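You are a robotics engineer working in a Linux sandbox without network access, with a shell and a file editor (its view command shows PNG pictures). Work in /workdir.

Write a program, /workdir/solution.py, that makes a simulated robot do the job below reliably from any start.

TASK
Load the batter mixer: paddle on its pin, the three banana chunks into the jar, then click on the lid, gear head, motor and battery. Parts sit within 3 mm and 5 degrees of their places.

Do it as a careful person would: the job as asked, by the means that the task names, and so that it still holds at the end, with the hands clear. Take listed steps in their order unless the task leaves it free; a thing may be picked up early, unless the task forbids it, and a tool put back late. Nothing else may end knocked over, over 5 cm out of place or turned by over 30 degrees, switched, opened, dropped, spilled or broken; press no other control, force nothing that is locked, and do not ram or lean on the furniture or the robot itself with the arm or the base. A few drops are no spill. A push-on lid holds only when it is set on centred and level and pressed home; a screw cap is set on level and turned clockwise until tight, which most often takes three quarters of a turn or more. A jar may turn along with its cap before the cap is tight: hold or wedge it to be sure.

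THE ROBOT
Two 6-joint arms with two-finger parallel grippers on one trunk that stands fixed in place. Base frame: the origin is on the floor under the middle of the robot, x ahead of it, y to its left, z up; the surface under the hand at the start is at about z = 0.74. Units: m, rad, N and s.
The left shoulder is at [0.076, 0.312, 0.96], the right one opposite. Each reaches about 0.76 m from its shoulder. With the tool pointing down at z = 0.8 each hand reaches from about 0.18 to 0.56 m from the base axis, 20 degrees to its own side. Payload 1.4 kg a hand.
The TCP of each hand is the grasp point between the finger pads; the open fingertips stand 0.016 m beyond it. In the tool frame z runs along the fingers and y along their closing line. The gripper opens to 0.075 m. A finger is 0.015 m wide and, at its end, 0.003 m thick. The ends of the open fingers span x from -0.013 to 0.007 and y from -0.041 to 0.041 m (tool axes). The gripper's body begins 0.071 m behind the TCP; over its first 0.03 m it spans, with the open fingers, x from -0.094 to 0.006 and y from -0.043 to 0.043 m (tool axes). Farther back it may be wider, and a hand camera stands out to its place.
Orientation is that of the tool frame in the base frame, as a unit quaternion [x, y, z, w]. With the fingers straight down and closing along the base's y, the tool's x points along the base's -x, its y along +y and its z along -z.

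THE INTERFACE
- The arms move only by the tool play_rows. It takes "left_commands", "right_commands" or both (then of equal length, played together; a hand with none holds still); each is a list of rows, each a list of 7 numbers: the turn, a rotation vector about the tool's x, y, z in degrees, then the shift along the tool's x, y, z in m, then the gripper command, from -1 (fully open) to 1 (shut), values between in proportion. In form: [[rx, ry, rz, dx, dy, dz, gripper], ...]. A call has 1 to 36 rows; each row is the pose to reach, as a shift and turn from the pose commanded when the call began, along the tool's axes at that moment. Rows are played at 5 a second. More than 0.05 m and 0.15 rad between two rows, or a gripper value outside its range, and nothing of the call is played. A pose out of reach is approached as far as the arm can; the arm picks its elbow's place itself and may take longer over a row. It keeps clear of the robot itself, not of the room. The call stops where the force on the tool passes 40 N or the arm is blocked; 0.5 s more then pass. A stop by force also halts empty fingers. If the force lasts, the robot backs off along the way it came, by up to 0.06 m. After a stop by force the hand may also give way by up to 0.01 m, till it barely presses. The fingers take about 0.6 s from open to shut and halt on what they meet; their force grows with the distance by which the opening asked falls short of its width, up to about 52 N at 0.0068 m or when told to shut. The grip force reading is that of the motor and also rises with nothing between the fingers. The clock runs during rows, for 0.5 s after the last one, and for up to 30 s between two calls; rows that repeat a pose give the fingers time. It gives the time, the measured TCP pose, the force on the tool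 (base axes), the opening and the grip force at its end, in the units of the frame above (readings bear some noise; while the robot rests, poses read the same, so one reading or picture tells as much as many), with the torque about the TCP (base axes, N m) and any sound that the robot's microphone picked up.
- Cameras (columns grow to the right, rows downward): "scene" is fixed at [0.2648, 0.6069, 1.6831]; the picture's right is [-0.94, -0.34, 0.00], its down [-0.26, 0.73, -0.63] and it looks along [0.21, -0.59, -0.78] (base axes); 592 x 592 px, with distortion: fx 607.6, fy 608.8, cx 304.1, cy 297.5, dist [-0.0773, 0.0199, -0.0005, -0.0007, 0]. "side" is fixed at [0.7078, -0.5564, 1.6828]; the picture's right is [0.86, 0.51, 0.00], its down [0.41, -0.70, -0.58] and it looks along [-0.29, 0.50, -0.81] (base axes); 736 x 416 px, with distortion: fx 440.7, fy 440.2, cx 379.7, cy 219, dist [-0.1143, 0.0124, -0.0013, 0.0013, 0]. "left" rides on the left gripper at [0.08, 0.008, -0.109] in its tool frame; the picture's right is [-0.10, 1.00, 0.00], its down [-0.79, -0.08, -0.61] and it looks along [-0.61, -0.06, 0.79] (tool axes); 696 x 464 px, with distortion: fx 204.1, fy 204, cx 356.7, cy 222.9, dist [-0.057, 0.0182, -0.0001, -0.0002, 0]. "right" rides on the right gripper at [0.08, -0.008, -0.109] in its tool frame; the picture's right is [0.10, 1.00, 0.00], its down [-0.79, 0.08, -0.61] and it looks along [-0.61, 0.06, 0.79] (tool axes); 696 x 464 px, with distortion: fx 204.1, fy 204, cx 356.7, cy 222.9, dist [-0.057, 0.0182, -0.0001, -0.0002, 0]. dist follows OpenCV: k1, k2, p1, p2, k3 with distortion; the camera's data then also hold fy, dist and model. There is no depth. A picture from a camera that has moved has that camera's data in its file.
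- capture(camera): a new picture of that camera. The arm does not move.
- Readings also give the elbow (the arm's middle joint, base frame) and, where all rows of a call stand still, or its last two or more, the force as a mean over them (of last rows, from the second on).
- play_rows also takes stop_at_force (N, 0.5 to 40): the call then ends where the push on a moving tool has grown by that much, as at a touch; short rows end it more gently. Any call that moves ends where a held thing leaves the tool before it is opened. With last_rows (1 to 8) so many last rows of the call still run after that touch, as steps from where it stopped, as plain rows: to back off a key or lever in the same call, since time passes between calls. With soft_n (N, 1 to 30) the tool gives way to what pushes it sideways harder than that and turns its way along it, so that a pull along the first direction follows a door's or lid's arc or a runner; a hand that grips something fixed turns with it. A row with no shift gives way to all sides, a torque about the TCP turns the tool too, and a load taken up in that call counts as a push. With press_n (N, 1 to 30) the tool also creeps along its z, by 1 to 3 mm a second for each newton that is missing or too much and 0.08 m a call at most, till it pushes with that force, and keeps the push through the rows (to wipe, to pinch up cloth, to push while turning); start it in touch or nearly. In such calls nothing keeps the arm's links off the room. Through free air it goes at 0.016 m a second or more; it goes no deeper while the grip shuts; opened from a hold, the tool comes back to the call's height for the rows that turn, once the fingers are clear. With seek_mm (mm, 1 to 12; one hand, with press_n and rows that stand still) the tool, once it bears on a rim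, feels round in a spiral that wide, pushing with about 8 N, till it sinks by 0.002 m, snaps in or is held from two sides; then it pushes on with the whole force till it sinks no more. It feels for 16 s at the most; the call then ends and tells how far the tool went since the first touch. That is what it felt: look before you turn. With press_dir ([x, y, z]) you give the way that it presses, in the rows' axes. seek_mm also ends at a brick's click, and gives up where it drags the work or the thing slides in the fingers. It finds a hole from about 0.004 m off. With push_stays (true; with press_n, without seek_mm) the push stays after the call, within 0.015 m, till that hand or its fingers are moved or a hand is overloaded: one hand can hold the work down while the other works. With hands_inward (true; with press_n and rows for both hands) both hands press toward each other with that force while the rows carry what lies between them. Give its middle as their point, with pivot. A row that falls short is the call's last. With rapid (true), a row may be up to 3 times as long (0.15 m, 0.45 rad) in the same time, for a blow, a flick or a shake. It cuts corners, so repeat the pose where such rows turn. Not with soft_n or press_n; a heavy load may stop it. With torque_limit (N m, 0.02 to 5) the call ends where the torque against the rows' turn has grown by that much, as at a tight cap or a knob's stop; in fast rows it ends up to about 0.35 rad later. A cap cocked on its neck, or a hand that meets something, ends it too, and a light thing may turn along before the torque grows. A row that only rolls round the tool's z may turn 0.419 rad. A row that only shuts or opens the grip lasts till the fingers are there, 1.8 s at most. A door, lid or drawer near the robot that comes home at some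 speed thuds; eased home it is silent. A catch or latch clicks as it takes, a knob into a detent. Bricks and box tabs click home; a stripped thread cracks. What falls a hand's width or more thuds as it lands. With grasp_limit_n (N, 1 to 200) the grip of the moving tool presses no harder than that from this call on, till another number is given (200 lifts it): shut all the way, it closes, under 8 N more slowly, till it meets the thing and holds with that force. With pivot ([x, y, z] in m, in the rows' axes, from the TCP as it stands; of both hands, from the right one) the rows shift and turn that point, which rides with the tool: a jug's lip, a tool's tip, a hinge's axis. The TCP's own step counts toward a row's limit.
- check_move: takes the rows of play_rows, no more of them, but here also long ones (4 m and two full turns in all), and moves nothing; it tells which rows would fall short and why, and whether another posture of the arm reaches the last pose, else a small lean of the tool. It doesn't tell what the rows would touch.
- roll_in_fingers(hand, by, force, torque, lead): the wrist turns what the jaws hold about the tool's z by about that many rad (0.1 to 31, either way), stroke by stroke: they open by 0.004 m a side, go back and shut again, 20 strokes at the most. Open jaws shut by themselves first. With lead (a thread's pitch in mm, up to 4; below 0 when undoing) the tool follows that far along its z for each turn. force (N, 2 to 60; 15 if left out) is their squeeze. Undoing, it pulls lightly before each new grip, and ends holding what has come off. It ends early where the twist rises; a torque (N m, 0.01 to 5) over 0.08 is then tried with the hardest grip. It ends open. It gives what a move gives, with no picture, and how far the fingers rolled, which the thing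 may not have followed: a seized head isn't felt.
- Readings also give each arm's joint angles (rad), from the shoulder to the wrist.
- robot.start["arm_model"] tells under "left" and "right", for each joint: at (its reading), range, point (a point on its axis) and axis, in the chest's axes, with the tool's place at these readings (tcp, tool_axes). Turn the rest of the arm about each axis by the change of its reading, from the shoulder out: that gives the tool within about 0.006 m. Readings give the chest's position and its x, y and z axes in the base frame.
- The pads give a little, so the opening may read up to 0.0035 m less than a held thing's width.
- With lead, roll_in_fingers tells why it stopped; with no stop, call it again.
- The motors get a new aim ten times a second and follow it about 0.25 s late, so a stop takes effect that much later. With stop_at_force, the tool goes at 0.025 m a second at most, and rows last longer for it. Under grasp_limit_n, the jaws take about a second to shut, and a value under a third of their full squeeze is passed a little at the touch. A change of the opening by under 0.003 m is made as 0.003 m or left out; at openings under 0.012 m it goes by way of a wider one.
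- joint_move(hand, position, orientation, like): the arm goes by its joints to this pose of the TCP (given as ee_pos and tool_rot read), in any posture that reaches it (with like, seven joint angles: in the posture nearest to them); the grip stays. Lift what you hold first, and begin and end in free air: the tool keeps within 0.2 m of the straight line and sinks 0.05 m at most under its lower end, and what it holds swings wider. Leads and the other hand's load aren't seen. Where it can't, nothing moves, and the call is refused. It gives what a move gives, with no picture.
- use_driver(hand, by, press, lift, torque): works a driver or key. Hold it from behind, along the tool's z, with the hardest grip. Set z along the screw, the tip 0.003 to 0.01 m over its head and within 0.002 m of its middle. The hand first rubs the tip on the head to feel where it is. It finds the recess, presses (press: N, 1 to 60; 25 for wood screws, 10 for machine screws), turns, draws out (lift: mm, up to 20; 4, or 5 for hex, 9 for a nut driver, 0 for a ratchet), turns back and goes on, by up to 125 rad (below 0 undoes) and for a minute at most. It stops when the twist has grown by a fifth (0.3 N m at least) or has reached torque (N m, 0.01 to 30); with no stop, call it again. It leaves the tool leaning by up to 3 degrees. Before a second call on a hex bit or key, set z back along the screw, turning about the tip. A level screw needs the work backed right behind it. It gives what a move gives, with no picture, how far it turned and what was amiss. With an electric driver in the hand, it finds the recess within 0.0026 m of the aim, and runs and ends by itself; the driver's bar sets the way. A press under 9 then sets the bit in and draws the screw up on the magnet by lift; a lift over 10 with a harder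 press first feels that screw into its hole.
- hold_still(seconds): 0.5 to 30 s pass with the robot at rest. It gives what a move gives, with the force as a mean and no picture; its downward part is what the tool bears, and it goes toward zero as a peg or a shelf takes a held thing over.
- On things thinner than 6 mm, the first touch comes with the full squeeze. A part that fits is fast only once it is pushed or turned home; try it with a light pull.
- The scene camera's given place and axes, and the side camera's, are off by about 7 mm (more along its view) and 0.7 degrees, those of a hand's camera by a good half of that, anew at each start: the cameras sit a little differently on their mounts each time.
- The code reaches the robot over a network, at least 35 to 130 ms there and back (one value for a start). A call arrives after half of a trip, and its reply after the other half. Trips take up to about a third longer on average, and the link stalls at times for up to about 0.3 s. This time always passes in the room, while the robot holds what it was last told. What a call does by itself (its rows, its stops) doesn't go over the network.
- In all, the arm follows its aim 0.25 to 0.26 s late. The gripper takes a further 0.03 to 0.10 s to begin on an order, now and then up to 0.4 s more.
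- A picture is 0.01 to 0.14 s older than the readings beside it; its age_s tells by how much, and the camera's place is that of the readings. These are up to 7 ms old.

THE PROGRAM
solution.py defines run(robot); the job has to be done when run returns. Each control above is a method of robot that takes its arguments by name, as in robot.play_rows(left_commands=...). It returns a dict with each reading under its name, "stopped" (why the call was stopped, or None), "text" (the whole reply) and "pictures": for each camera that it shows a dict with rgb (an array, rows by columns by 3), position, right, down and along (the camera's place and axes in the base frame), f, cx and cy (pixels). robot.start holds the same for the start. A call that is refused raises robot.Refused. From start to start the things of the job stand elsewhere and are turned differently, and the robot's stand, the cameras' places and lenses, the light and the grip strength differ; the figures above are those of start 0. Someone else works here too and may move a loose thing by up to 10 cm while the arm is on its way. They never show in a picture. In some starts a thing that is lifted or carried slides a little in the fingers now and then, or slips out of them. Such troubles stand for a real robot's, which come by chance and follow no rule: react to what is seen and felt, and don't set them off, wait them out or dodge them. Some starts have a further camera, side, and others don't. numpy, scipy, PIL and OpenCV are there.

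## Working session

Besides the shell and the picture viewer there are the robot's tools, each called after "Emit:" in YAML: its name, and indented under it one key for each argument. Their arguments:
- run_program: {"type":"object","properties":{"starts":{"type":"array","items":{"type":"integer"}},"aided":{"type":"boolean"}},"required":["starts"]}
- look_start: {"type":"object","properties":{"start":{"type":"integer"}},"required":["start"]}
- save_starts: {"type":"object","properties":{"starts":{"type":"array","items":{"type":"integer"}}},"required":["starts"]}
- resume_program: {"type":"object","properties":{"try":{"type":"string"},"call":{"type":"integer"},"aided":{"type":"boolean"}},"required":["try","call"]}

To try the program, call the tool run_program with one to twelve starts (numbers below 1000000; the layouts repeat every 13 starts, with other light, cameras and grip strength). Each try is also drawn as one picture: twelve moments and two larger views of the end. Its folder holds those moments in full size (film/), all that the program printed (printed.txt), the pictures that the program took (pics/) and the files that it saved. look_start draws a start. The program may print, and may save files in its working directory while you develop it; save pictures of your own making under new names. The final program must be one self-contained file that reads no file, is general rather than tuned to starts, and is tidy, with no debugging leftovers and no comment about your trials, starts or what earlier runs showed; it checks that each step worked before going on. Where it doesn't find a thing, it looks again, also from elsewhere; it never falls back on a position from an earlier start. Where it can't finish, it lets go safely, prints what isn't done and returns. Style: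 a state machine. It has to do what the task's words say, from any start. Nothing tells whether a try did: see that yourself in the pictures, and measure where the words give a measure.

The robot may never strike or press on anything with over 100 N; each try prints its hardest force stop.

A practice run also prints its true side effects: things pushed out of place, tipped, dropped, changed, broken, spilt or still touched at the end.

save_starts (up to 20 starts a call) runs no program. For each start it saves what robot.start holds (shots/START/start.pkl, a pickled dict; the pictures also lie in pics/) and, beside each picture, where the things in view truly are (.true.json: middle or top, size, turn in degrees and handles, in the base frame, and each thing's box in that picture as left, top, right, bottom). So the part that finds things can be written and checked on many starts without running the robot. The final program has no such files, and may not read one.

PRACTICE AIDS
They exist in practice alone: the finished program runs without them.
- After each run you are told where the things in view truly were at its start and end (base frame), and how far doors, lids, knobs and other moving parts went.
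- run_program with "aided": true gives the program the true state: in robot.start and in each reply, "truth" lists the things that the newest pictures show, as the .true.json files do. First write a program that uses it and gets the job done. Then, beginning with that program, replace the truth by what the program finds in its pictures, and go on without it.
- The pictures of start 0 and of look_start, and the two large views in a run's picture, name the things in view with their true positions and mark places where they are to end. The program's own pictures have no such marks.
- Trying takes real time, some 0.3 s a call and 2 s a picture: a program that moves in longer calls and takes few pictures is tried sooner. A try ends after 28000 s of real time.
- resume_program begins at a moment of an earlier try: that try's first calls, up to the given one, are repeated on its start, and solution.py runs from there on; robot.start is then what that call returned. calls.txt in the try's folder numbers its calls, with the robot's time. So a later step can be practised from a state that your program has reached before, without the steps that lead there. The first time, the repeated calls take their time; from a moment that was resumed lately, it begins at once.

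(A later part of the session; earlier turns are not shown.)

```bash
cd /workdir; cat src/p4_motion.py src/p5_plan.py
```

```text
# ---------------------------------------------------------------- moving the soft arms

STIFFNESS = np.array([80, 80, 80, 10, 10, 10.0])
FLEX = 0.0007
GENTLE_SQUEEZE = 2.0
STEP_SHIFT, STEP_TURN, MOST_ROWS = 0.04, 0.13, 36


class Setback(Exception):
    """A step did not go as it should have."""


def read_joints(reply, side):
    """Joint readings, refined with the more finely given position of the tool."""
    q = np.array(reply[side + "_joint angles"], float)[[0, 1, 3, 4, 5, 6]]
    place = forward(side, q)[:3, 3]
    J = jacobian(side, q, place)[:3]
    return q + J.T @ np.linalg.solve(J @ J.T + 0.04 * np.eye(3), np.array(reply[side + "_ee_pos"]) - place)


def steps_between(side, a, b):
    """How many rows the way from one set of joint angles to another takes."""
    change = inverse(forward(side, a)) @ forward(side, b)
    return max(np.linalg.norm(change[:3, 3]) / STEP_SHIFT, np.linalg.norm(turn_vector(change[:3, :3])) / STEP_TURN,
               abs(b - a).max() / STEP_TURN)


class Body:
    """The robot with its two arms, and the scene that its readings and pictures keep up to date."""

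    def __init__(self, robot):
        self.robot = robot
        self.scene = Scene({side: read_joints(robot.start, side) for side in SIDES})
        self.arms = {side: Arm(self, side) for side in SIDES}
        self.clicks = 0

    def call(self, control, **arguments):
        try:
            reply = getattr(self.robot, control)(**arguments)
        except self.robot.Refused as refusal:
            raise Setback(f"{control} was refused: {refusal}")
        for side in SIDES:
            self.scene.move(side, read_joints(reply, side), reply[side + "_grip_width"])
            self.arms[side].squeeze = reply[side + "_grip_force"]
        self.clicks += bool(re.search("heard:.*(snap|click)", reply["text"]))
        return reply

    def picture(self, side):
        return Picture(self.robot.capture(camera=side)["pictures"][side], self.scene.cameras[side])


class Arm:
    """One arm. Goals are true joint angles; aims lead them by what friction and load take away."""

    def __init__(self, body, side):
        self.body, self.side, self.tool = body, side, body.scene.tools[side]
        self.aim, self.grip, self.weight, self.squeeze = None, -1.0, 0.0, 0.0
        self.friction = np.array([[0.4, 1.05, 0.9, 0.8, 0.5, 0.5], [0.4, 1.45, 1.0, 0.8, 0.5, 0.5]]) * DEG

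    @property
    def joints(self):
        return self.tool.joints + self.tool.local

    @property
    def width(self):
        return self.body.scene.widths[self.side]

    def pose(self):
        return self.tool.pose()

    def hold_here(self):
        """Make the commanded pose known by commanding the one that is read."""
        aim = self.tool.joints.copy()
        T = forward(self.side, aim)
        self.body.call("joint_move", hand=self.side, position=T[:3, 3].tolist(),
                       orientation=Rotation.from_matrix(T[:3, :3]).as_quat().tolist())
        self.aim = aim

    def grips(self):
        return self.squeeze > 0.5 and self.width > 5 * MM

    def play(self, aims):
        if self.aim is None:
            self.hold_here()
        rows = [self.aim]
        for aim in np.clip(aims, JOINT_LOW + 0.01, JOINT_HIGH - 0.01):
            rows += list(np.linspace(rows[-1], aim, int(steps_between(self.side, rows[-1], aim)) + 2)[1:])
        for first in range(1, len(rows), MOST_ROWS):
            batch, start = rows[first:first + MOST_ROWS], inverse(forward(self.side, self.aim))
            changes = [start @ forward(self.side, aim) for aim in batch]
            commands = [[*(turn_vector(T[:3, :3]) / DEG).tolist(), *T[:3, 3].tolist(), self.grip] for T in changes]
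            stopped = self.body.call("play_rows", **{self.side + "_commands": commands})["stopped"]
            self.aim = None if stopped else batch[-1]
            if stopped and "left the tool" in stopped and self.grips():
                return self.play(rows[first + int(re.search(r"row (\d+)", stopped)[1]):] or rows[-1:])
            if stopped:
                raise Setback(f"the {self.side} arm {stopped}")

    def set_opening(self, width):
        if self.aim is None:
            self.hold_here()
        self.grip = float(np.clip(1 - 2 * width / OPENING, -1, 1))
        self.play([self.aim])

    def pinch(self, width):
        """Close on a soft thing, a millimetre tighter each time, till the fingers just feel it.

        The jaws go by whole millimetres and add a long step if they end short of what is asked, so a little less is asked.
        """
        for _ in range(4):
            self.set_opening(width + 5 * MM)
            width = self.width - round((self.width - width) / MM) * MM
            self.set_opening(width + 0.4 * MM)
            if self.squeeze > GENTLE_SQUEEZE:
                break
            width -= 1 * MM

    def bend(self, q, force, point=None):
        """How far the aims have to lead for the tool to exert a force."""
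        point = forward(self.side, q)[:3, 3] if point is None else point
        return jacobian(self.side, q, point)[:3].T @ force / STIFFNESS

    def lead(self, direction):
        return np.where(direction > 0, self.friction[0], self.friction[1]) * direction

    def follow(self, path, pace=0.8):
        """Go through joint waypoints, easing in and out."""
        path = np.array([self.joints, *path])
        marks = np.cumsum([0] + [steps_between(self.side, a, b) + 1e-6 for a, b in zip(path[:-1], path[1:])])
        count = int(marks[-1] / pace) + 3
        speed = np.minimum(np.minimum(np.arange(count) + 1, count - np.arange(count)), 3)
        stations = np.cumsum(np.append(0, speed)) / speed.sum() * marks[-1]
        points = np.column_stack([np.interp(stations, marks, column) for column in path.T])
        direction, aims = np.zeros(6), []
        for before, q in zip(points[:-1], points[1:]):
            direction = np.clip(direction + (q - before) / (0.25 * DEG), -1, 1)
            aims.append(q - self.tool.local + 0.9 * self.lead(direction) + self.bend(q, UP * self.weight))
        self.play(aims + aims[-1:])
        self.learn_friction(np.sign(direction) * (abs(path[-1] - path[-2]) > 2 * DEG))

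    def settle(self, goal, point, tolerance):
        """Bring a point over its goal with the nimble wrist, moving as few of the sticky big joints as will do."""
        allowed = np.array([tolerance, tolerance, 1.2 * MM + tolerance, 1 * DEG, 1 * DEG, 4 * DEG])
        J = jacobian(self.side, goal, point) / allowed[:, None]
        stress = np.array([4, 4, 1, 1, 1, 1])

        def size(miss):
            return max(np.hypot(*miss[:2]), abs(miss[2]), np.hypot(*miss[3:5]), abs(miss[5]))

        for _ in range(12):
            miss = J @ (goal - self.joints)
            if size(miss) < 1:
                return
            for big in ([], [0], [2], [1], [0, 2], [0, 1], [0, 1, 2]):
                step, moving = np.zeros(6), big + [3, 4, 5]
                step[moving] = np.linalg.lstsq(J[:, moving] * stress[:, None], miss * stress, rcond=None)[0]
                if size(miss - J @ step) < 0.8:
                    break
            self.nudge(step * (np.linalg.norm(J * step, axis=0) > 0.4))

    def nudge(self, step):
        """Move some joints a little while friction holds the others."""
        before, sign, size = self.tool.joints, np.sign(step), 0.7 * abs(step)
        rest = before + self.bend(self.joints, UP * self.weight)
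        push = np.maximum((self.aim - rest) * sign + np.maximum(size, 0.12 * DEG), 0.85 * abs(self.lead(sign)) + size)
        aim = rest + np.where(sign != 0, sign * push, (self.friction[0] - self.friction[1]) / 2)
        self.play([aim, aim])
        self.learn_friction(sign * ((self.tool.joints - before) * sign > 0.2 * DEG))

    def glide(self, goal, rows):
        """Move the joints that differ from a goal evenly to it; friction holds the others, and the wrist is left yielding."""
        sign = np.sign(goal - self.joints) * (abs(goal - self.joints) > 0.1 * DEG)
        lead = np.where(sign != 0, self.lead(sign) * [1, 1, 1, 0.7, 0.7, 0.7], (self.friction[0] - self.friction[1]) / 2)
        self.play([q - self.tool.local + lead + self.bend(q, UP * self.weight) for q in np.linspace(self.joints, goal, rows)])

    def learn_friction(self, direction):
        """Take up how far the joints that have just moved trail their aims."""
        lag = (self.aim - self.tool.joints - self.bend(self.joints, UP * self.weight)) * direction
        for joint in np.flatnonzero(direction):
            row = int(direction[joint] < 0)
            self.friction[row, joint] += 0.35 * (np.clip(lag[joint], 0.1 * DEG, 2.6 * DEG) - self.friction[row, joint])

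    def line(self, T):
        """Joint waypoints along the straight way to a tool pose."""
        path = straight(self.side, self.pose(), T)
        if path is None:
            raise Setback(f"the {self.side} arm cannot reach along its way")
        return path

    def go(self, T, point=None, tolerance=None, pace=0.3):
        """Take the tool straight to a pose, and settle there if a tolerance is given."""
        path = self.line(T)
        if tolerance is None or abs(path[-1] - self.joints).max() > 0.8 * DEG:
            self.follow(path, pace)
        if tolerance is not None:
            self.settle(path[-1], T[:3, 3] if point is None else point, tolerance)

    def push(self, q, point, forces):
        """Bear down on what stops the tool at some joint angles with one force after another, by leading the aims."""
        self.play([q - self.tool.local + self.bend(q, UP * (self.weight - force), point) * (1 + FLEX * STIFFNESS)
                   + np.eye(6)[1] * self.friction[0, 1] * min(1, force / 2) for force in forces])


def sunk(side, q, point, shift):
    """Joint angles that raise or lower a point on the tool with the shoulder and the wrist's pitch alone."""
    q, goal, place = q.copy(), point + shift, apply(inverse(forward(side, q)), point)
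    for _ in range(3):
        point = apply(forward(side, q), place)
        q[[1, 3]] += np.linalg.lstsq(jacobian(side, q, point)[:3, [1, 3]], goal - point, rcond=None)[0]
    return q


def straight(side, start, end):
    """Joint waypoints between two tool poses, or None if one is out of reach."""
    shift, swing = end[:3, 3] - start[:3, 3], turn_vector(end[:3, :3] @ start[:3, :3].T)
    shares = np.linspace(0, 1, int(np.linalg.norm(shift) / 0.012) + 2)[1:]
    path = solve_joints(side, np.array([pose(turn(swing * k) @ start[:3, :3], start[:3, 3] + shift * k) for k in shares]))
    return path if ((path > JOINT_LOW) & (path < JOINT_HIGH)).all() else None


# ---------------------------------------------------------------- planning

OTHER = {"left": "right", "right": "left"}
SPINS = np.array([pose(rz(angle)) for angle in np.arange(36) * 10 * DEG])
HAND_CORNERS = {side: np.vstack([PALM.corners, CUFF.corners, CAMERA_CASE[side].corners]) for side in SIDES}
DETOURS = np.pad([(-0.15, 0, 0), (-0.3, 0.1, 0.1), (-0.3, 0.3, 0), (-0.55, 0.25, 0.2), (-0.6, 0.6, -0.1), (-0.9, 0.6, 0.2),
                  (0, -0.3, 0.3), (0, -0.6, 0.6)], ((0, 0), (1, 2)))
LEAFLET_FOOT, LEAFLET_LEAN = 0.135, 0.35
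STAGING_COST, HOVER, ABOVE = 2.0, 4 * MM, 30 * MM

Pick = namedtuple("Pick", "cost side grasp opening staged")


def lookout(side, inward, reach, height, tilt):
    """Joint angles with the hand swung in toward the robot's middle and leaning forward, both by degrees."""
    heading = SIDES[side] * inward * DEG
    place = shoulder(side) * [1, 1, 0] + [reach * np.cos(heading), reach * np.sin(heading), height]
    return solve_joints(side, pose(leaning(heading, tilt * DEG), place))


PARKED = {side: lookout(side, 0, 0.33, 0.97, 32) for side in SIDES}


def strain(q):
    """How awkward postures are; without end where they leave no room for corrections."""
    roomy = ((q > JOINT_LOW + [0.1, 0.1, 0.28, 0.1, 0.4, 0.1]) & (q < JOINT_HIGH - [0.1, 0.1, 0.2, 0.1, 0.4, 0.1])).all(axis=-1)
    cost = (0.6 * (q[..., 4] - np.pi / 2) ** 2 + 0.15 * q[..., 5] ** 2 + 4 * np.maximum(1.0 - q[..., 2], 0) ** 2
            + np.maximum(q[..., 2] - 2.3, 0) ** 2)
    return np.where(roomy, cost, np.inf)


def crowding(slack):
    cost = 0.4 * np.maximum(1 - slack / (5 * MM), 0) ** 2 + np.maximum(-slack / MM, 0)
    return np.where(slack > -7 * MM, cost, np.inf)


class Room:
    """What one arm has to keep clear of, at some opening and perhaps with a thing in hand."""

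    def __init__(self, scene, side, width, skip=(), others=None, close=()):
        self.side, self.width, self.board = side, width, inverse(scene.board)
        tool = scene.tools[side]
        things = [thing for thing in scene.things() if thing not in skip]
        held = [apply(thing.local, thing.shape.skin) for thing in things if thing.parent is tool]
        self.load = held[0] if held else np.zeros((0, 3))
        self.things = [(thing.shape, inverse(thing.pose()), apply(thing.pose(), thing.shape.skin), thing.middle(),
                        0 if thing.kind is SAUCER or thing in close else 5 * MM)
                       for thing in things if thing.parent is not tool]
        other = scene.tools[OTHER[side]]
        others = [other.joints + other.local] if others is None else others
        self.blocks = [(block, inverse(T), apply(T, block.middle)) for q in others for block, T in arm_blocks(other.side, q, OPENING)]
        self.leaflet = max([LEAFLET_FOOT] + [apply(self.board, each[2])[:, 0].max() for each in self.things])
        self.tips = np.vstack([apply(place, block.corners) for block, place in gripper_blocks(width)[:4]] + [HAND_CORNERS[side]])

    def floor_slack(self, points, margins):
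        local = apply(self.board, points)
        behind = self.leaflet + LEAFLET_LEAN * local[..., 2] - local[..., 0] + 10 * MM + np.maximum(abs(local[..., 1]) - 0.36, 0)
        return (np.minimum(np.minimum(points[..., 2] - TABLE_TOP, BOARD.distance(local)), behind) - margins).min(axis=-1)

    def rough_slack(self, tools):
        """Room between the hand and the table, board or leaflet, for many tool poses at once."""
        points = np.einsum("nij,kj->nki", tools[:, :3, :3], self.tips) + tools[:, None, :3, 3]
        return self.floor_slack(points, 0.04 * np.linalg.norm(self.tips, axis=1))

    def slack(self, q):
        """Room to spare round the arm, beyond a margin that grows with the distance from the fingers."""
        T, blocks = forward(self.side, q), arm_blocks(self.side, q, self.width)
        points = np.vstack([apply(place, block.points) for block, place in blocks] + [apply(T, self.load)])
        margins = np.minimum(0.04 * np.linalg.norm(points - T[:3, 3], axis=1), 15 * MM)
        slack = min(self.floor_slack(points, margins), 40 * MM)
        for shape, back, skin, middle, berth in self.things:
            near = np.linalg.norm(points - middle, axis=1) < 0.08 + max(shape.height / 2, 0.05)
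            if near.any():
                gaps = [block.distance(apply(inverse(place), skin)).min() - margin * MM
                        for (block, place), margin in zip(blocks, (0, 1, 0, 1, 3, 4, 4))]
                slack = min(slack, min(*gaps, (shape.distance(apply(back, points[near])) - margins[near]).min()) - berth)
        for block, back, middle in self.blocks:
            near = np.linalg.norm(points - middle, axis=1) < block.span + 0.07
            if near.any():
                slack = min(slack, block.distance(apply(back, points[near])).min() - 25 * MM)
        return slack

    def rough_cost(self, ways, extra=0.0):
        """For rows of tool poses, what it costs to reach all of a row, leaving the things aside."""
        cost = np.zeros(ways.shape[:-3]) + extra
        for stage in range(ways.shape[-3]):
            left = np.isfinite(cost)
            cost[left] += strain(solve_joints(self.side, ways[left, stage])) / ways.shape[-3]
        left = np.isfinite(cost)
        cost[left] += crowding(self.rough_slack(ways[left, 0]))
        return cost

    def choose(self, ways, extra=0.0, check=None, tries=150):
        """Of rows of tool poses, the cheapest whose poses are all clear: (cost, index), or (inf, None)."""
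        rough, best = self.rough_cost(ways, extra), (np.inf, None)
        for i in np.argsort(rough)[:tries]:
            if rough[i] >= best[0]:
                break
            cost = rough[i]
            for q in solve_joints(self.side, ways[i]):
                if cost < best[0]:
                    cost += 0.5 * crowding(self.slack(q))
            if cost < best[0] and check:
                cost += check(i)
            best = min(best, (cost, i), key=lambda each: each[0])
        return best

    def route(self, start, goal):
        """Joint waypoints to a goal that keep clear of everything, or None."""
        ends = [(forward(self.side, q)[:3, 3], min(self.slack(q), 20 * MM) - 2 * MM) for q in (start, goal)]

        def clear(a, b):
            points = np.linspace(a, b, int(2.5 * steps_between(self.side, a, b)) + 2)[1:]
            for q in points[np.argsort(np.arange(len(points)) % 4)]:
                place = forward(self.side, q)[:3, 3]
                if self.slack(q) < min(18 * MM, *(slack + 0.1 * np.linalg.norm(place - end) for end, slack in ends)):
                    return False
            return True

        def detours(q, moves):
            points = np.clip(q + moves, JOINT_LOW + 0.1, JOINT_HIGH - 0.1)
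            return [q] + [point for point in points if clear(q, point)]

        if clear(start, goal):
            return [goal]
        shuffle = np.random.default_rng(0).normal
        for moves in (DETOURS, *(DETOURS * shuffle(1, 0.3, DETOURS.shape) + shuffle(0, 0.2, DETOURS.shape) for _ in range(4))):
            pairs = sorted(itertools.product(detours(start, moves), detours(goal, moves)),
                           key=lambda pair: abs(pair[0] - start).sum() + abs(pair[1] - goal).sum())
            for a, b in pairs[1:]:
                if clear(a, b):
                    return [a, b, goal]
        return None


def stand_off(tools):
    """Where the hand looks from before it reaches for a thing."""
    return shifted(tools, 22 * MM * UP - 55 * MM * tools[..., :3, 2])


def lift_height(kind):
    return 50 * MM if kind is PADDLE else 35 * MM


def picking(tools, kind):
    return np.stack([tools, (tools + stand_off(tools)) / 2, stand_off(tools), lifted(tools, lift_height(kind))], axis=-3)


def clear_height(kind):
    """How far over its seat a part is well clear of the jar and of what is on it."""
    return JAR.shape.height - kind.seat + ABOVE / 2 if kind is PADDLE else kind.travel + ABOVE


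def seating(tools, kind):
    return np.stack([tools, lifted(tools, clear_height(kind))], axis=-3)


def grasps(kind):
    """Tool poses in a thing's frame, closing across its axis, each with how little it is liked."""
    options = [(pose(leaning(0, lean * DEG), UP * height) @ pose(p=-UP * short * MM),
                0.15 * rank + 0.06 * short + 0.15 * ((abs(lean) - 40) / 30) ** 2)
               for lean in range(-75, 151, 5)
               for rank, height in enumerate(kind.grip_heights) for short in (0, 5, 10)]
    return np.array([grasp for grasp, _ in options]), np.array([cost for _, cost in options])


def fit_to_press(grasp, leeway):
    """Whether the tool leans so that it can press the thing home and its camera can watch."""
    return abs(np.arctan2(-grasp[2, 0], -grasp[2, 2]) - 47.5 * DEG) < 27.5 * DEG + leeway and abs(grasp[2, 1]) < 0.1


class Planner:
    """Finds how to hold a thing so that it can be fitted, if need be after setting it down another way."""

    def __init__(self, scene, thing):
        self.scene, self.thing, self.kind = scene, thing, thing.kind
        self.grasps, self.liking = grasps(self.kind)
        self.rooms = {side: Room(scene, side, self.kind.opening, [thing], [PARKED[OTHER[side]]], scene.things(JAR))
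                      for side in SIDES}
        self.seat = scene.one(JAR).pose() @ pose(p=UP * self.kind.seat)
        self.fitting = {side: np.array([self.fitting_cost(side, grasp) for grasp in self.grasps]) for side in SIDES}
        self.stages = None

    def fitting_cost(self, side, grasp):
        if self.kind is CHUNK:
            return 0.0 if np.isfinite(self.rooms[side].rough_cost(self.over_jar(side)[:, None])).any() else np.inf
        if not fit_to_press(grasp, 1 * DEG):
            return np.inf
        return 2 * self.rooms[side].choose(seating(self.seat @ SPINS @ grasp, self.kind), tries=3)[0]

    def over_jar(self, side):
        place = apply(self.seat, UP * (JAR.shape.height + 50 * MM))
        return np.array([pose(leaning(bearing(side, place), tilt * DEG), place) for tilt in (30, 50, 65)])

    def staging_places(self):
        """Free poses on the table before the board, each with what it costs to go on from there."""
        if self.stages is None:
            turns = [rz(angle) @ ry(90 * DEG) @ rz(90 * DEG) for angle in np.arange(12) * 30 * DEG] * (self.kind is not LID)
            turns += [np.eye(3)] * (self.kind is not PADDLE)
            spots = apply(self.scene.board, [(-0.19, y, 0) for y in np.arange(-3, 4) * 0.1]) * [1, 1, 0]
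            others = [thing.middle() * [1, 1, 0] for thing in self.scene.things() if thing is not self.thing]
            spots = [spot for spot in spots if all(np.linalg.norm(spot - other) > 0.125 for other in others)]
            skin = self.kind.shape.skin
            places = np.array([pose(R, spot - R[:, 2] * self.kind.shape.height / 2 * [1, 1, 0]
                                    + UP * (TABLE_TOP - (skin @ R[2]).min())) for spot in spots for R in turns])
            onward = np.full(len(places), np.inf)
            for side in SIDES:
                total = self.liking + self.fitting[side]
                for i in np.argsort(total)[:min(12, np.isfinite(total).sum())]:
                    onward = np.minimum(onward, total[i] + self.staging_costs(side, places, self.grasps[i]).min(axis=1))
            self.stages = places[np.isfinite(onward)], onward[np.isfinite(onward)]
        return self.stages

    def staging_costs(self, side, places, grasp):
        return self.rooms[side].rough_cost(picking(places[:, None] @ SPINS @ grasp, self.kind)[:, :, ::2])

    def holds(self):
        """Tool poses round the thing as it rests, with each one's grasp and how far it is off square."""
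        T = self.thing.pose()
        lying = abs(T[2, 2]) < 0.5
        if lying:
            T = T @ pose(rz(np.arctan2(T[2, 1], T[2, 0])))
        tools, grasp = (T @ SPINS @ self.grasps[:, None]).reshape(-1, 4, 4), np.repeat(np.arange(len(self.grasps)), len(SPINS))
        keep = (tools[:, 2, 2] < -0.2) & (abs(tools[:, 2, 1]) < 0.55)
        skews = np.repeat([0, -10, 10, -20, 20, -27, 27] if lying else [0], keep.sum())
        tools, grasp = np.resize(tools[keep], (len(skews), 4, 4)), np.resize(grasp[keep], len(skews))
        for skew in set(skews):
            tools[skews == skew, :3, :3] = rz(skew * DEG) @ tools[skews == skew, :3, :3]
        return tools, grasp, abs(skews)

    def pick(self, hand=None, like=None):
        """The cheapest way to take the thing up, or None; if given, with that hand and turned much like that pose."""
        (tools, grasp, skews), options = self.holds(), []
        if hand:
            alike = np.einsum("nij,ij->n", tools[:, :3, :3], like[:3, :3]) > 1 + 2 * np.cos(13 * DEG)
            tools, grasp, skews = tools[alike], grasp[alike], skews[alike]
        ways = picking(tools, self.kind)
        for staged, side in itertools.product((False, True), [hand] if hand else SIDES):
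            if staged and (any(each.cost < STAGING_COST + 1 for each in options) or not len(self.staging_places()[0])):
                break
            opening = OPENING if staged and self.kind.grip_radius > 20 * MM else self.kind.opening
            room = Room(self.scene, side, opening, others=[PARKED[OTHER[side]]], close=[self.thing])
            if staged:
                (places, onward), known = self.staging_places(), {}

                def later(i):
                    if grasp[i] not in known:
                        known[grasp[i]] = (self.staging_costs(side, places, self.grasps[grasp[i]]).min(axis=1) + onward).min()
                    return known[grasp[i]] - onward.min()

                cost, index = room.choose(ways, STAGING_COST + onward.min() + self.liking[grasp] + 0.04 * skews, later, 1500)
            else:
                cost, index = room.choose(ways, np.where(skews, np.inf, (self.liking + self.fitting[side])[grasp]), tries=600)
            if index is not None:
                options.append(Pick(cost, side, inverse(self.thing.pose()) @ tools[index], opening, staged))
        return min(options, key=lambda each: each.cost, default=None)

    def seat_pose(self, side):
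        """The pose of the tool with the held thing on its seat, or None if this hold will not do."""
        grasp = inverse(self.thing.local)
        ways = seating(self.seat @ SPINS @ grasp, self.kind)
        cost, index = self.rooms[side].choose(ways)
        return ways[index, 0] if cost < 6 and fit_to_press(grasp, 10 * DEG) else None

    def stage_pose(self, side):
        """The pose of the tool with the held thing set down for a better grasp, or None."""
        places, onward = self.staging_places()
        if not len(places):
            return None
        places = (places[:, None] @ SPINS).reshape(-1, 4, 4)
        rise = TABLE_TOP - (places[:, 2, :3] @ self.kind.shape.skin.T).min(axis=1) - places[:, 2, 3]
        ways = picking(lifted(places, rise[:, None]) @ inverse(self.thing.local), self.kind)
        index = self.rooms[side].choose(ways, np.repeat(onward, len(SPINS)) + rise / (10 * MM))[1]
        return None if index is None else ways[index, 0]


def drop_pose(scene, side, chunk, taken):
    """A low tool pose from which a chunk falls into the jar away from the paddle and from earlier chunks."""
    jar, room = scene.one(JAR).pose(), Room(scene, side, 2 * CHUNK.grip_radius + 6 * MM, close=scene.things(JAR))
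    in_hand, heading = apply(chunk.local, UP * CHUNK.shape.height / 2), bearing(side, jar[:3, 3])
    tools, costs = [], []
    for around, depth, swing, tilt in itertools.product(range(0, 360, 20), (30, 20, 10, 0), (-30, 0, 30), range(15, 70, 10)):
        spot = rz(around * DEG) @ [29 * MM, 0, JAR.shape.height - depth * MM]
        R = leaning(heading + swing * DEG, tilt * DEG)
        tools.append(pose(R, apply(jar, spot) - R @ in_hand))
        costs.append(0.025 * (30 - depth) + sum(3 * max(0, 1 - np.hypot(*(spot - each)[:2]) / (40 * MM)) for each in taken))
    tools = np.array(tools)
    index = room.choose(np.stack([tools, shifted(tools, UP * 20 * MM), shifted(tools, UP * 65 * MM)], 1), np.array(costs), tries=500)[1]
    return None if index is None else tools[index]


def vantage(scene, side, target, others, across, best_dip):
    """Joint angles from which a hand's camera sees a place from near by, clear of some postures of the other arm.

    It looks as nearly as it can at right angles to the direction `across`, and down by `best_dip` degrees.
    """
    room, mount = Room(scene, side, OPENING, others=others), inverse(camera_mount(side))
    screens = [(block, inverse(T)) for block, T in arm_blocks(OTHER[side], others[0], 50 * MM)]
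    ring = target + 20 * MM * SPINS[::6, :3, 0]
    cameras, costs = [], []
    for heading, dip, distance, aside in itertools.product(np.arange(-130, 131, 10) * DEG, (14, 26, 40),
                                                           (0.16, 0.19, 0.22, 0.26, 0.31), (-32, -16, 0, 16, 32)):
        sight = rz(heading) @ ry(dip * DEG)[:, 0]
        R = rz(heading + aside * DEG) @ ry((70 + dip) * DEG) @ rz(90 * DEG)
        cameras.append(pose(R, target - sight * distance))
        skew = max(abs(np.cross(unit(across * [1, 1, 0]), rz(heading)[:, 0])[2]), 0.1)
        costs.append(8 * distance / skew + 0.012 * abs(dip - best_dip) + 0.003 * abs(aside))

    def hidden(i):
        return 2 * np.any([block.hides(apply(back, ring), apply(back, cameras[i][:3, 3])) for block, back in screens], axis=0).mean()

    tools = np.array(cameras) @ mount
    index = room.choose(tools[:, None], np.array(costs), hidden, tries=600)[1]
    return None if index is None else solve_joints(side, tools[index])
```

```bash
cd /workdir; cat src/p6_task.py
```

```text
# ---------------------------------------------------------------- the job

STEPS = (PADDLE, CHUNK, CHUNK, CHUNK, LID, GEAR, MOTOR, BATTERY)
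SEARCH_ORDER = (JAR, LID, MOTOR, BATTERY, GEAR, SAUCER, PADDLE, CHUNK)
LOOKOUTS = ((30, 0.36, 0.96, 32), (-22, 0.36, 0.96, 30), (5, 0.45, 0.95, 25), (0, 0.27, 1.0, 0), (45, 0.27, 1.0, 5),
            (-40, 0.27, 1.0, 5))
NEAR = 0.33
PRESSES, HELD_PRESS = (6, 11, 16, 20, 24, 28, 33), 14
JAR_INSIDE = np.array([(x, y, 42 * MM) for x, y in square(46 * MM, 3 * MM) if np.hypot(x, y) < 46 * MM])
ALLOWANCES = (0, 0, 1.3, -1.3, 2.5, -2.5)
MOST_SETBACKS, MOST_APPROACHES = 8, 16


class Job:
    """A state machine: each state is a method that returns the next one, or None at the end."""

    def __init__(self, robot):
        self.body = Body(robot)
        self.scene, self.arms = self.body.scene, self.body.arms
        self.arm = self.arms["left"]
        self.steps, self.drops, self.fallen, self.phantoms = list(STEPS), [], set(), []
        self.thing = self.pick = self.origin = self.home = None
        self.setbacks = self.approaches = self.misses = self.regrips = 0

    def run(self):
        state = self.survey
        while state:
            try:
                state = state()
            except Setback as setback:
                print(f"Setback: {setback}")
                self.setbacks += 1
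                state = None if state == self.give_up else self.recover if self.setbacks <= MOST_SETBACKS else self.give_up

    # ------------------------------------------------------------ getting about

    @property
    def helper(self):
        return self.arms[OTHER[self.arm.side]]

    def travel(self, arm, goal):
        if abs(goal - arm.joints).max() > 2 * DEG:
            path = Room(self.scene, arm.side, arm.width).route(arm.joints, goal)
            if path is None:
                raise Setback(f"no free way for the {arm.side} arm")
            arm.follow(path, 0.5 if arm.weight else 0.8)

    def travel_to(self, arm, T):
        goal = solve_joints(arm.side, T)
        if np.isnan(goal).any():
            raise Setback(f"out of the {arm.side} arm's reach")
        self.travel(arm, goal)

    def park(self, *arms):
        for arm in arms:
            self.travel(arm, PARKED[arm.side])

    def back_off(self):
        self.arm.go(stand_off(self.arm.pose()), pace=0.4)

    def get_clear(self):
        """Draw the hand out of where it is: straight up with a load, else backward and up."""
        arm, T = self.arm, self.arm.pose()
        room = Room(self.scene, arm.side, arm.width)
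        way = UP * 60 * MM if self.holds() else (stand_off(T) - T)[:3, 3]
        paths = [straight(arm.side, T, shifted(T, share * way)) for share in (0, 0.4, 0.7, 1, 1.4, 1.8)]
        paths = [path for path in paths if path is not None]
        if paths:
            arm.follow(max(paths, key=lambda path: min(room.slack(path[-1]), 12 * MM)), 0.2)

    # ------------------------------------------------------------ finding things

    @property
    def jar(self):
        return self.scene.one(JAR)

    def loose(self, *kinds):
        return [thing for thing in self.scene.things() if thing.parent is None and thing.kind in kinds]

    def missing(self):
        wanted = self.steps + [JAR]
        return [kind for kind in SEARCH_ORDER if len(self.scene.things(kind)) < wanted.count(kind)]

    def both_pictures(self):
        return [self.body.picture(arm.side) for arm in (self.arm, self.helper)]

    def look(self, side, but=None):
        """Take a picture, place the camera by the things at rest in it, and follow up those that have been moved."""
        picture = self.body.picture(side)
        eye = picture.frame.pose()[:3, 3]
        for thing in self.loose(*SEARCH_ORDER):
            distance = np.linalg.norm(thing.middle() - eye)
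            if thing is not but and distance < SIGHT and self.scene.refit(picture, thing) == 0 and distance < NEAR:
                self.scene.find_again([picture], thing)
        return picture

    def may_lie(self, kind):
        """A test of the places where a kind of thing is to be looked for."""
        board, saucer = self.scene.board, self.scene.one(SAUCER)

        def allowed(grid):
            free = grid[..., 0] < 0.72 if board is None else (grid - board[:2, 3]) @ board[:2, 0] < BOARD_SIZE[0] + 25 * MM
            if kind is CHUNK and saucer and kind not in self.fallen:
                free = within(saucer.middle(), 70 * MM)(grid)
            for phantom in self.phantoms:
                free = free & ~(within(phantom.middle(), 25 * MM)(grid) & (phantom.kind is kind))
            return free

        return allowed

    def gather(self, pictures, kinds):
        """Look in pictures for what is missing of some kinds."""
        for kind in kinds:
            while kind in self.missing() or (kind is SAUCER and CHUNK in self.missing() and not self.scene.one(SAUCER)):
                thing = self.scene.find(pictures, kind, self.may_lie(kind), kind in self.fallen)
                if thing is None:
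                    break
                for picture in pictures:
                    self.scene.refit(picture, thing)

    def search(self, kinds):
        """Look from one place after another till nothing of some kinds is missing."""
        for view in (None, *LOOKOUTS):
            for side, arm in self.arms.items():
                if not set(kinds) & set(self.missing()):
                    return
                goal = PARKED[side] if view is None else lookout(side, *view)
                self.park(self.arms[OTHER[side]])
                if Room(self.scene, side, OPENING).slack(goal) > 10 * MM:
                    self.travel(arm, goal)
                    self.gather([self.look(side)], SEARCH_ORDER)

    # ------------------------------------------------------------ checks

    def holds(self):
        return bool(self.thing) and self.thing.parent is self.arm.tool and self.arm.grips()

    def check_hold(self, picture, doubt=1.0):
        """Measure how the thing lies in the fingers, where it may have slid or swung. Returns whether it shows."""
        scene, thing, T = self.scene, self.thing, self.arm.pose()
        if not self.holds():
            raise Setback(f"the {thing.kind.name} has left the fingers")
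        saved, start, fits = scene.save(), thing.local, []
        for swing, spread in ((0, doubt), (0, 4), (15, 3), (-15, 3), (30, 3), (-30, 3), (50, 4), (-50, 4)):
            thing.local = pose(ry(swing * DEG)) @ start
            scene.loosen(thing, spread * np.array([1.5, 0.3, 1.5]) * MM, spread * np.array([1, 2, 1]) * DEG, T[:3, 3], T[:3, :3])
            fits.append(((scene.refit(picture, thing, TRACKED) or 0) * (0.55 if swing else 0.85 if fits else 1), scene.save()))
            scene.restore(saved)
            if max(quality for quality, _ in fits) > (0.5 if len(fits) > 1 else 0.7):
                break
        quality, best = max(fits, key=lambda each: each[0])
        if quality:
            scene.restore(best)
        return quality > 0

    def check_jar(self, pictures):
        """Make sure of the jar's place. Returns how far it is from where it was thought to be."""
        before = self.jar.pose()
        self.scene.loosen(self.jar, [1.5 * MM, 1.5 * MM, 0], 0)
        fits = [self.scene.refit(picture, self.jar, TRACKED) for picture in pictures]
        if max(fit or 0 for fit in fits) < JAR.enough and not self.scene.find_again(pictures, self.jar) and not any(fits):
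            raise Setback("the jar is not where it was")
        return np.linalg.norm((self.jar.pose() - before)[:3, 3])

    def measure(self, doubt=0.3):
        """Both cameras measure the held thing against the jar. Returns how far the jar has moved."""
        pictures = self.both_pictures()
        seen = self.check_hold(pictures[0], doubt)
        moved, T = self.check_jar(pictures), self.arm.pose()
        self.scene.loosen(self.thing, [1.2 * MM, 0, 1.2 * MM], [0, 1.5 * DEG, 0], T[:3, 3], T[:3, :3])
        if not (self.scene.refit(pictures[1], self.thing, TRACKED) or seen):
            raise Setback(f"the {self.thing.kind.name} does not show between the fingers")
        return moved

    def jar_contents(self, picture):
        """The brightness with which the inside of the jar shows, point by point."""
        pixels = picture.project(apply(inverse(picture.frame.pose()) @ self.jar.pose(), JAR_INSIDE))
        return np.log(picture.sample(picture.smooth, pixels[None])[0, :, :2].mean(axis=1) + 6) * picture.contains(pixels)

    def seat(self):
        return self.jar.pose() @ pose(p=UP * self.thing.kind.seat)

    def offset(self):
        """How far the thing's foot is beside and above its seat, and its tilt."""
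        T = inverse(self.seat()) @ self.thing.pose()
        return np.hypot(*T[:2, 3]), T[2, 3], angle_between(T[:3, 2], UP)

    # ------------------------------------------------------------ handling

    def tool_for(self, foot):
        """The tool pose that stands the held thing along the jar's axis, with its foot at a point."""
        T = self.thing.pose()
        return pose(turn_between(T[:3, 2], self.jar.pose()[:3, 2]) @ T[:3, :3], foot) @ inverse(self.thing.local)

    def hover(self, gap):
        """The tool pose with the held thing a gap short of entering, from which it comes to its seat level."""
        side, seat = self.arm.side, self.seat()[:3, 3]
        q = sunk(side, self.arm.line(self.tool_for(seat))[-1], seat, UP * self.thing.kind.travel)
        q[1] += gap / jacobian(side, q, seat)[2, 1]
        return forward(side, q)

    def close_on(self, thing):
        """Shut the fingers on a thing, which lines its axis up between them."""
        arm, width = self.arm, 2 * thing.kind.grip_radius
        if thing.kind is CHUNK:
            arm.pinch(width - 1 * MM)
        else:
            arm.set_opening(0)
        if not (arm.grips() and -7 * MM < arm.width - width < 9 * MM):
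            arm.set_opening(self.pick.opening)
            raise Setback(f"the fingers missed the {thing.kind.name}")
        self.scene.attach(thing, arm.tool)
        axis = thing.local[:3, 2]
        crossing = thing.local[:3, 3] - axis * (thing.local[:3, 3] @ axis)
        if arm.width < width + 1 * MM:
            thing.local = pose(turn_between(axis, axis * [1, 0, 1]), crossing * [1, 0, 1]) @ shifted(thing.local, -crossing)

    def let_go(self, opening):
        self.arm.weight = 0
        self.scene.attach(self.thing, None)
        self.arm.set_opening(opening)

    def set_down(self):
        """Set the held thing down on a free place, or else where it was taken from."""
        arm, thing = self.arm, self.thing
        goal = Planner(self.scene, thing).stage_pose(arm.side) if self.jar else None
        place = self.origin if goal is None else goal @ thing.local
        self.travel_to(arm, lifted(place @ inverse(thing.local), lift_height(thing.kind)))
        self.check_hold(self.look(arm.side))
        T = thing.pose()
        goal = pose(turn_between(T[:3, 2], place[:3, 2]) @ T[:3, :3], place[:3, 3]) @ inverse(thing.local)
        arm.go(lifted(goal, 8 * MM), tolerance=1.5 * MM)
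        self.home = sunk(arm.side, arm.joints, thing.middle(), -UP * 11 * MM)
        arm.glide(self.home, 6)
        arm.weight = 0
        arm.push(self.home, thing.middle(), [0.5, 0.5])
        self.let_go(OPENING)
        self.back_off()

    def next_step(self):
        self.steps.pop(0)
        self.thing = None
        self.setbacks = self.approaches = self.regrips = 0
        return self.choose

    # ------------------------------------------------------------ states

    def survey(self):
        for side, arm in self.arms.items():
            arm.hold_here()
            arm.follow([PARKED[side]])
        pictures = [self.body.picture(side) for side in SIDES]
        for side, picture in zip(SIDES, pictures):
            self.scene.align_camera(picture, side)
        self.gather(pictures, [JAR, SAUCER])
        self.scene.find_board(pictures)
        self.gather(pictures, SEARCH_ORDER)
        self.search(SEARCH_ORDER)
        return self.choose

    def choose(self):
        if not self.steps:
            return self.finish
        kind = self.steps[0]
        if not (self.jar and self.loose(kind)):
            self.search([JAR, kind])
        if not (self.jar and self.loose(kind)):
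            self.fallen.add(kind)
            self.phantoms = []
            raise Setback(f"no {kind.name if self.jar else 'jar'} in sight")
        self.thing = min(self.loose(kind), key=lambda thing: thing.middle()[0])
        return self.approach

    def approach(self):
        scene, thing, kind = self.scene, self.thing, self.thing.kind
        self.approaches += 1
        self.pick = Planner(scene, thing).pick()
        if self.pick is None or self.approaches > MOST_APPROACHES:
            scene.remove(thing)
            raise Setback(f"no way to take up the {kind.name}")
        self.arm, planned, middle = self.arms[self.pick.side], thing.pose(), thing.middle()
        self.park(self.helper)
        self.arm.set_opening(self.pick.opening)
        self.travel_to(self.arm, stand_off(planned @ self.pick.grasp))
        self.thing = scene.find_again([self.look(self.arm.side, thing)], thing, kind in self.fallen)
        if self.thing is None:
            scene.remove(thing)
            self.phantoms.append(thing)
            self.fallen.add(kind)
            raise Setback(f"the {kind.name} is not where it was")
        if np.linalg.norm(self.thing.middle() - middle) > 12 * MM or angle_between(self.thing.pose()[:3, 2], planned[:3, 2]) > 12 * DEG:
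            return self.approach
        pick = Planner(scene, self.thing).pick(self.arm.side, planned @ self.pick.grasp)
        if pick is None or pick.cost > self.pick.cost + 1:
            return self.approach
        self.pick = pick
        return self.grasp

    def grasp(self):
        scene, arm, thing, kind = self.scene, self.arm, self.thing, self.thing.kind
        for _ in range(3):
            arm.go(thing.pose() @ self.pick.grasp, tolerance=1 * MM)
            scene.loosen(thing, [1.5 * MM, 1.5 * MM, 0], 0.3 * DEG, thing.middle())
            if not scene.refit(self.body.picture(arm.side), thing, 0.9 * kind.enough):
                raise Setback(f"the {kind.name} is not between the fingers")
            if np.linalg.norm((thing.pose() @ self.pick.grasp - arm.pose())[:3, 3]) < 2.5 * MM:
                break
        self.origin = thing.pose()
        if kind is PADDLE and self.origin[2, 2] > 0.9 and not scene.one(PEG):
            scene.add(Thing(PEG, self.origin))
        self.close_on(thing)
        arm.weight = kind.weight
        arm.go(lifted(arm.pose(), lift_height(kind)))
        self.check_hold(self.body.picture(arm.side))
        return self.carry

    def carry(self):
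        if self.thing.kind is CHUNK:
            return self.drop
        goal = None if self.pick.staged else Planner(self.scene, self.thing).seat_pose(self.arm.side)
        if goal is None:
            return self.stage
        self.travel_to(self.arm, lifted(goal, clear_height(self.thing.kind)))
        return self.align

    def stage(self):
        self.set_down()
        self.fallen.add(self.thing.kind)
        return self.approach

    def drop(self):
        scene, arm, chunk = self.scene, self.arm, self.thing
        goal = drop_pose(scene, arm.side, chunk, self.drops)
        if goal is None:
            return self.stage
        place = inverse(self.jar.pose()) @ goal @ chunk.local
        self.travel_to(arm, lifted(goal, 65 * MM))
        pictures = self.both_pictures()
        self.check_hold(pictures[0])
        if self.check_jar(pictures) > 10 * MM:
            return self.drop
        before, goal = self.jar_contents(pictures[1]), self.jar.pose() @ place @ inverse(chunk.local)
        arm.go(lifted(goal, 35 * MM), tolerance=1.5 * MM)
        arm.go(goal, tolerance=1.5 * MM)
        self.drops.append(apply(inverse(self.jar.pose()), chunk.middle()))
        self.let_go(2 * CHUNK.grip_radius + 8 * MM)
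        scene.remove(chunk)
        arm.go(lifted(goal, 65 * MM))
        change = self.jar_contents(self.body.picture(self.helper.side)) - before
        if np.mean(abs(change - np.median(change)) > 0.1) < 0.0:
            return self.account
        return self.next_step()

    def account(self):
        """A chunk went into the jar's mouth but does not show inside: it counts only if it lies nowhere else."""
        self.fallen.add(CHUNK)
        self.search([CHUNK])
        return self.next_step() if CHUNK in self.missing() else self.choose

    def align(self):
        scene, arm, kind = self.scene, self.arm, self.thing.kind
        pictures = self.both_pictures()
        self.check_hold(pictures[0])
        if self.check_jar(pictures) > 15 * MM or self.offset()[2] > 12 * DEG:
            self.park(self.helper)
            return self.carry
        entry = apply(self.seat(), UP * kind.travel)
        postures = [arm.line(self.tool_for(foot))[-1] for foot in (entry, self.seat()[:3, 3])] + [arm.joints]
        view = vantage(scene, self.helper.side, entry, postures, entry - pictures[0].frame.pose()[:3, 3],
                       26 if kind is PADDLE else 14)
        if view is not None:
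            self.helper.set_opening(OPENING)
            self.travel(self.helper, view)
        foot = apply(self.seat(), UP * (clear_height(kind) - 5 * MM))
        arm.go(self.tool_for(foot), foot, 1.5 * MM)
        self.misses = 0
        return self.aim

    def aim(self):
        """Hold the thing just over its seat; after a miss, a little nearer or farther than it looks right."""
        arm = self.arm
        allowance = rz(bearing(arm.side, self.jar.middle()))[:, 0] * ALLOWANCES[self.misses] * MM
        for attempt in range(8):
            goal = shifted(self.hover(HOVER + (3 * MM if attempt == 0 else 0)), allowance)
            wanted, T = goal @ self.thing.local, self.thing.pose()
            way_down, miss = jacobian(arm.side, arm.joints, T[:3, 3])[:3, 1], (T - wanted)[:3, 3]
            miss -= way_down * miss[2] / way_down[2]
            if attempt > 1 and np.linalg.norm(miss) < 0.8 * MM and angle_between(T[:3, 2], wanted[:3, 2]) < 1.5 * DEG:
                break
            arm.go(goal, wanted[:3, 3], 0.5 * MM if attempt else 1 * MM)
            if self.measure() > 15 * MM:
                raise Setback("the jar has been moved")
        return self.insert

    def insert(self):
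        arm, kind = self.arm, self.thing.kind
        self.body.clicks, height, halts = 0, self.offset()[1], 0
        for _ in range(9):
            if height < kind.travel - 3 * MM or halts == 3:
                break
            arm.nudge(np.eye(6)[1] * 0.55 * DEG)
            before, height = height, self.offset()[1]
            halts = halts + 1 if before - height < 0.5 * MM and height < kind.travel + 2 * MM else 0
        if height > kind.travel - 2 * MM and kind is not BATTERY:
            self.misses += 1
            if self.misses == len(ALLOWANCES):
                raise Setback(f"the {kind.name} does not find its way in")
            arm.glide(arm.joints - np.eye(6)[1] * 0.8 * DEG, 3)
            return self.aim
        self.home = sunk(arm.side, arm.joints, self.thing.pose()[:3, 3], -UP * height)
        arm.glide(self.home, 2 + int(abs(height) / (2.5 * MM)))
        arm.push(self.home, self.seat()[:3, 3], [1, 1])
        self.measure()
        aside, height, _ = self.offset()
        if aside > (1.8 * MM if height > kind.travel - 3 * MM else 4 * MM):
            raise Setback(f"the {kind.name} did not go in")
        return self.press

    def press(self):
        arm, kind, point = self.arm, self.thing.kind, self.seat()[:3, 3]
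        for force in (3,) if kind is PADDLE else PRESSES:
            arm.push(self.home, point, [force - 2, force, force, force, min(force, HELD_PRESS), min(force, HELD_PRESS)])
            if self.body.clicks:
                break
        arm.weight = 0
        arm.push(self.home, point, min(force, HELD_PRESS) * np.array([0.7, 0.4, 0.2, 0.1, 0.04, 0.04]))
        if self.body.clicks:
            return self.release
        self.measure(1)
        if kind is PADDLE and self.offset()[1] < kind.travel / 2:
            return self.release
        if kind is not PADDLE and self.regrips < 2 and self.offset()[1] < kind.travel:
            return self.regrip
        arm.weight, self.regrips = kind.weight, 0
        raise Setback(f"the {kind.name} did not go home")

    def regrip(self):
        """Let a part that has not clicked settle flat on its seat, and take hold of it anew."""
        arm, thing = self.arm, self.thing
        self.regrips += 1
        goal = self.tool_for(self.seat()[:3, 3] + UP * self.offset()[1])
        self.let_go(thing.kind.opening)
        arm.go(goal, tolerance=0.7 * MM)
        self.scene.loosen(thing, 1.5 * MM, 3 * DEG)
        for picture in self.both_pictures():
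            self.scene.refit(picture, thing, TRACKED)
        self.close_on(thing)
        self.measure(1)
        return self.insert

    def release(self):
        scene, thing = self.scene, self.thing
        self.let_go(thing.kind.opening)
        self.back_off()
        pictures = self.both_pictures()
        thing.local = pose(turn_between(thing.local[:3, 2], UP) @ thing.local[:3, :3], self.seat()[:3, 3])
        scene.loosen(thing, 2 * MM, [1 * DEG, 1 * DEG, 6 * DEG])
        seen = [scene.refit(picture, thing, TRACKED) for picture in pictures]
        self.check_jar(pictures)
        aside, height, _ = self.offset()
        if not (self.body.clicks or (any(seen) and np.hypot(aside, height) < 6 * MM)):
            raise Setback(f"the {thing.kind.name} does not sit in its place")
        scene.join(thing)
        self.park(self.helper, self.arm)
        return self.next_step()

    def recover(self):
        """Get clear of whatever went wrong, and look everything over again."""
        scene, arm, thing, in_jar = self.scene, self.arm, self.thing, False
        if scene.board is None:
            return self.survey
        if thing in scene.things() and thing.parent is arm.tool and not self.holds():
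            in_jar = thing.kind is CHUNK and self.jar and within(self.jar.middle(), JAR.shape.radius)(thing.middle()[:2])
            self.fallen.add(thing.kind)
            scene.remove(thing)
            arm.weight = 0
        self.get_clear()
        self.park(self.helper, arm)
        pictures = self.both_pictures()
        for each in self.loose(*SEARCH_ORDER):
            fits = [scene.refit(picture, each) for picture in pictures
                    if np.linalg.norm(each.middle() - picture.frame.pose()[:3, 3]) < SIGHT]
            if 0 in fits and not any(fits) and not scene.find_again(pictures, each):
                scene.remove(each)
        self.gather(pictures, SEARCH_ORDER)
        if in_jar:
            return self.account
        self.search(SEARCH_ORDER)
        if not self.holds():
            return self.choose
        self.check_hold(self.body.picture(arm.side))
        return self.stage if self.setbacks % 3 == 0 or not self.jar else self.carry

    def finish(self):
        self.park(self.helper, self.arm)
        self.check_jar(self.both_pictures())
        print("The mixer is loaded and put together.")

    def give_up(self):
        print("Not done: " + (", ".join(kind.name for kind in self.steps) or "the last look at the mixer"))
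        self.get_clear()
        if self.holds():
            self.set_down()
        self.park(self.helper, self.arm)


def run(robot):
    Job(robot).run()
```

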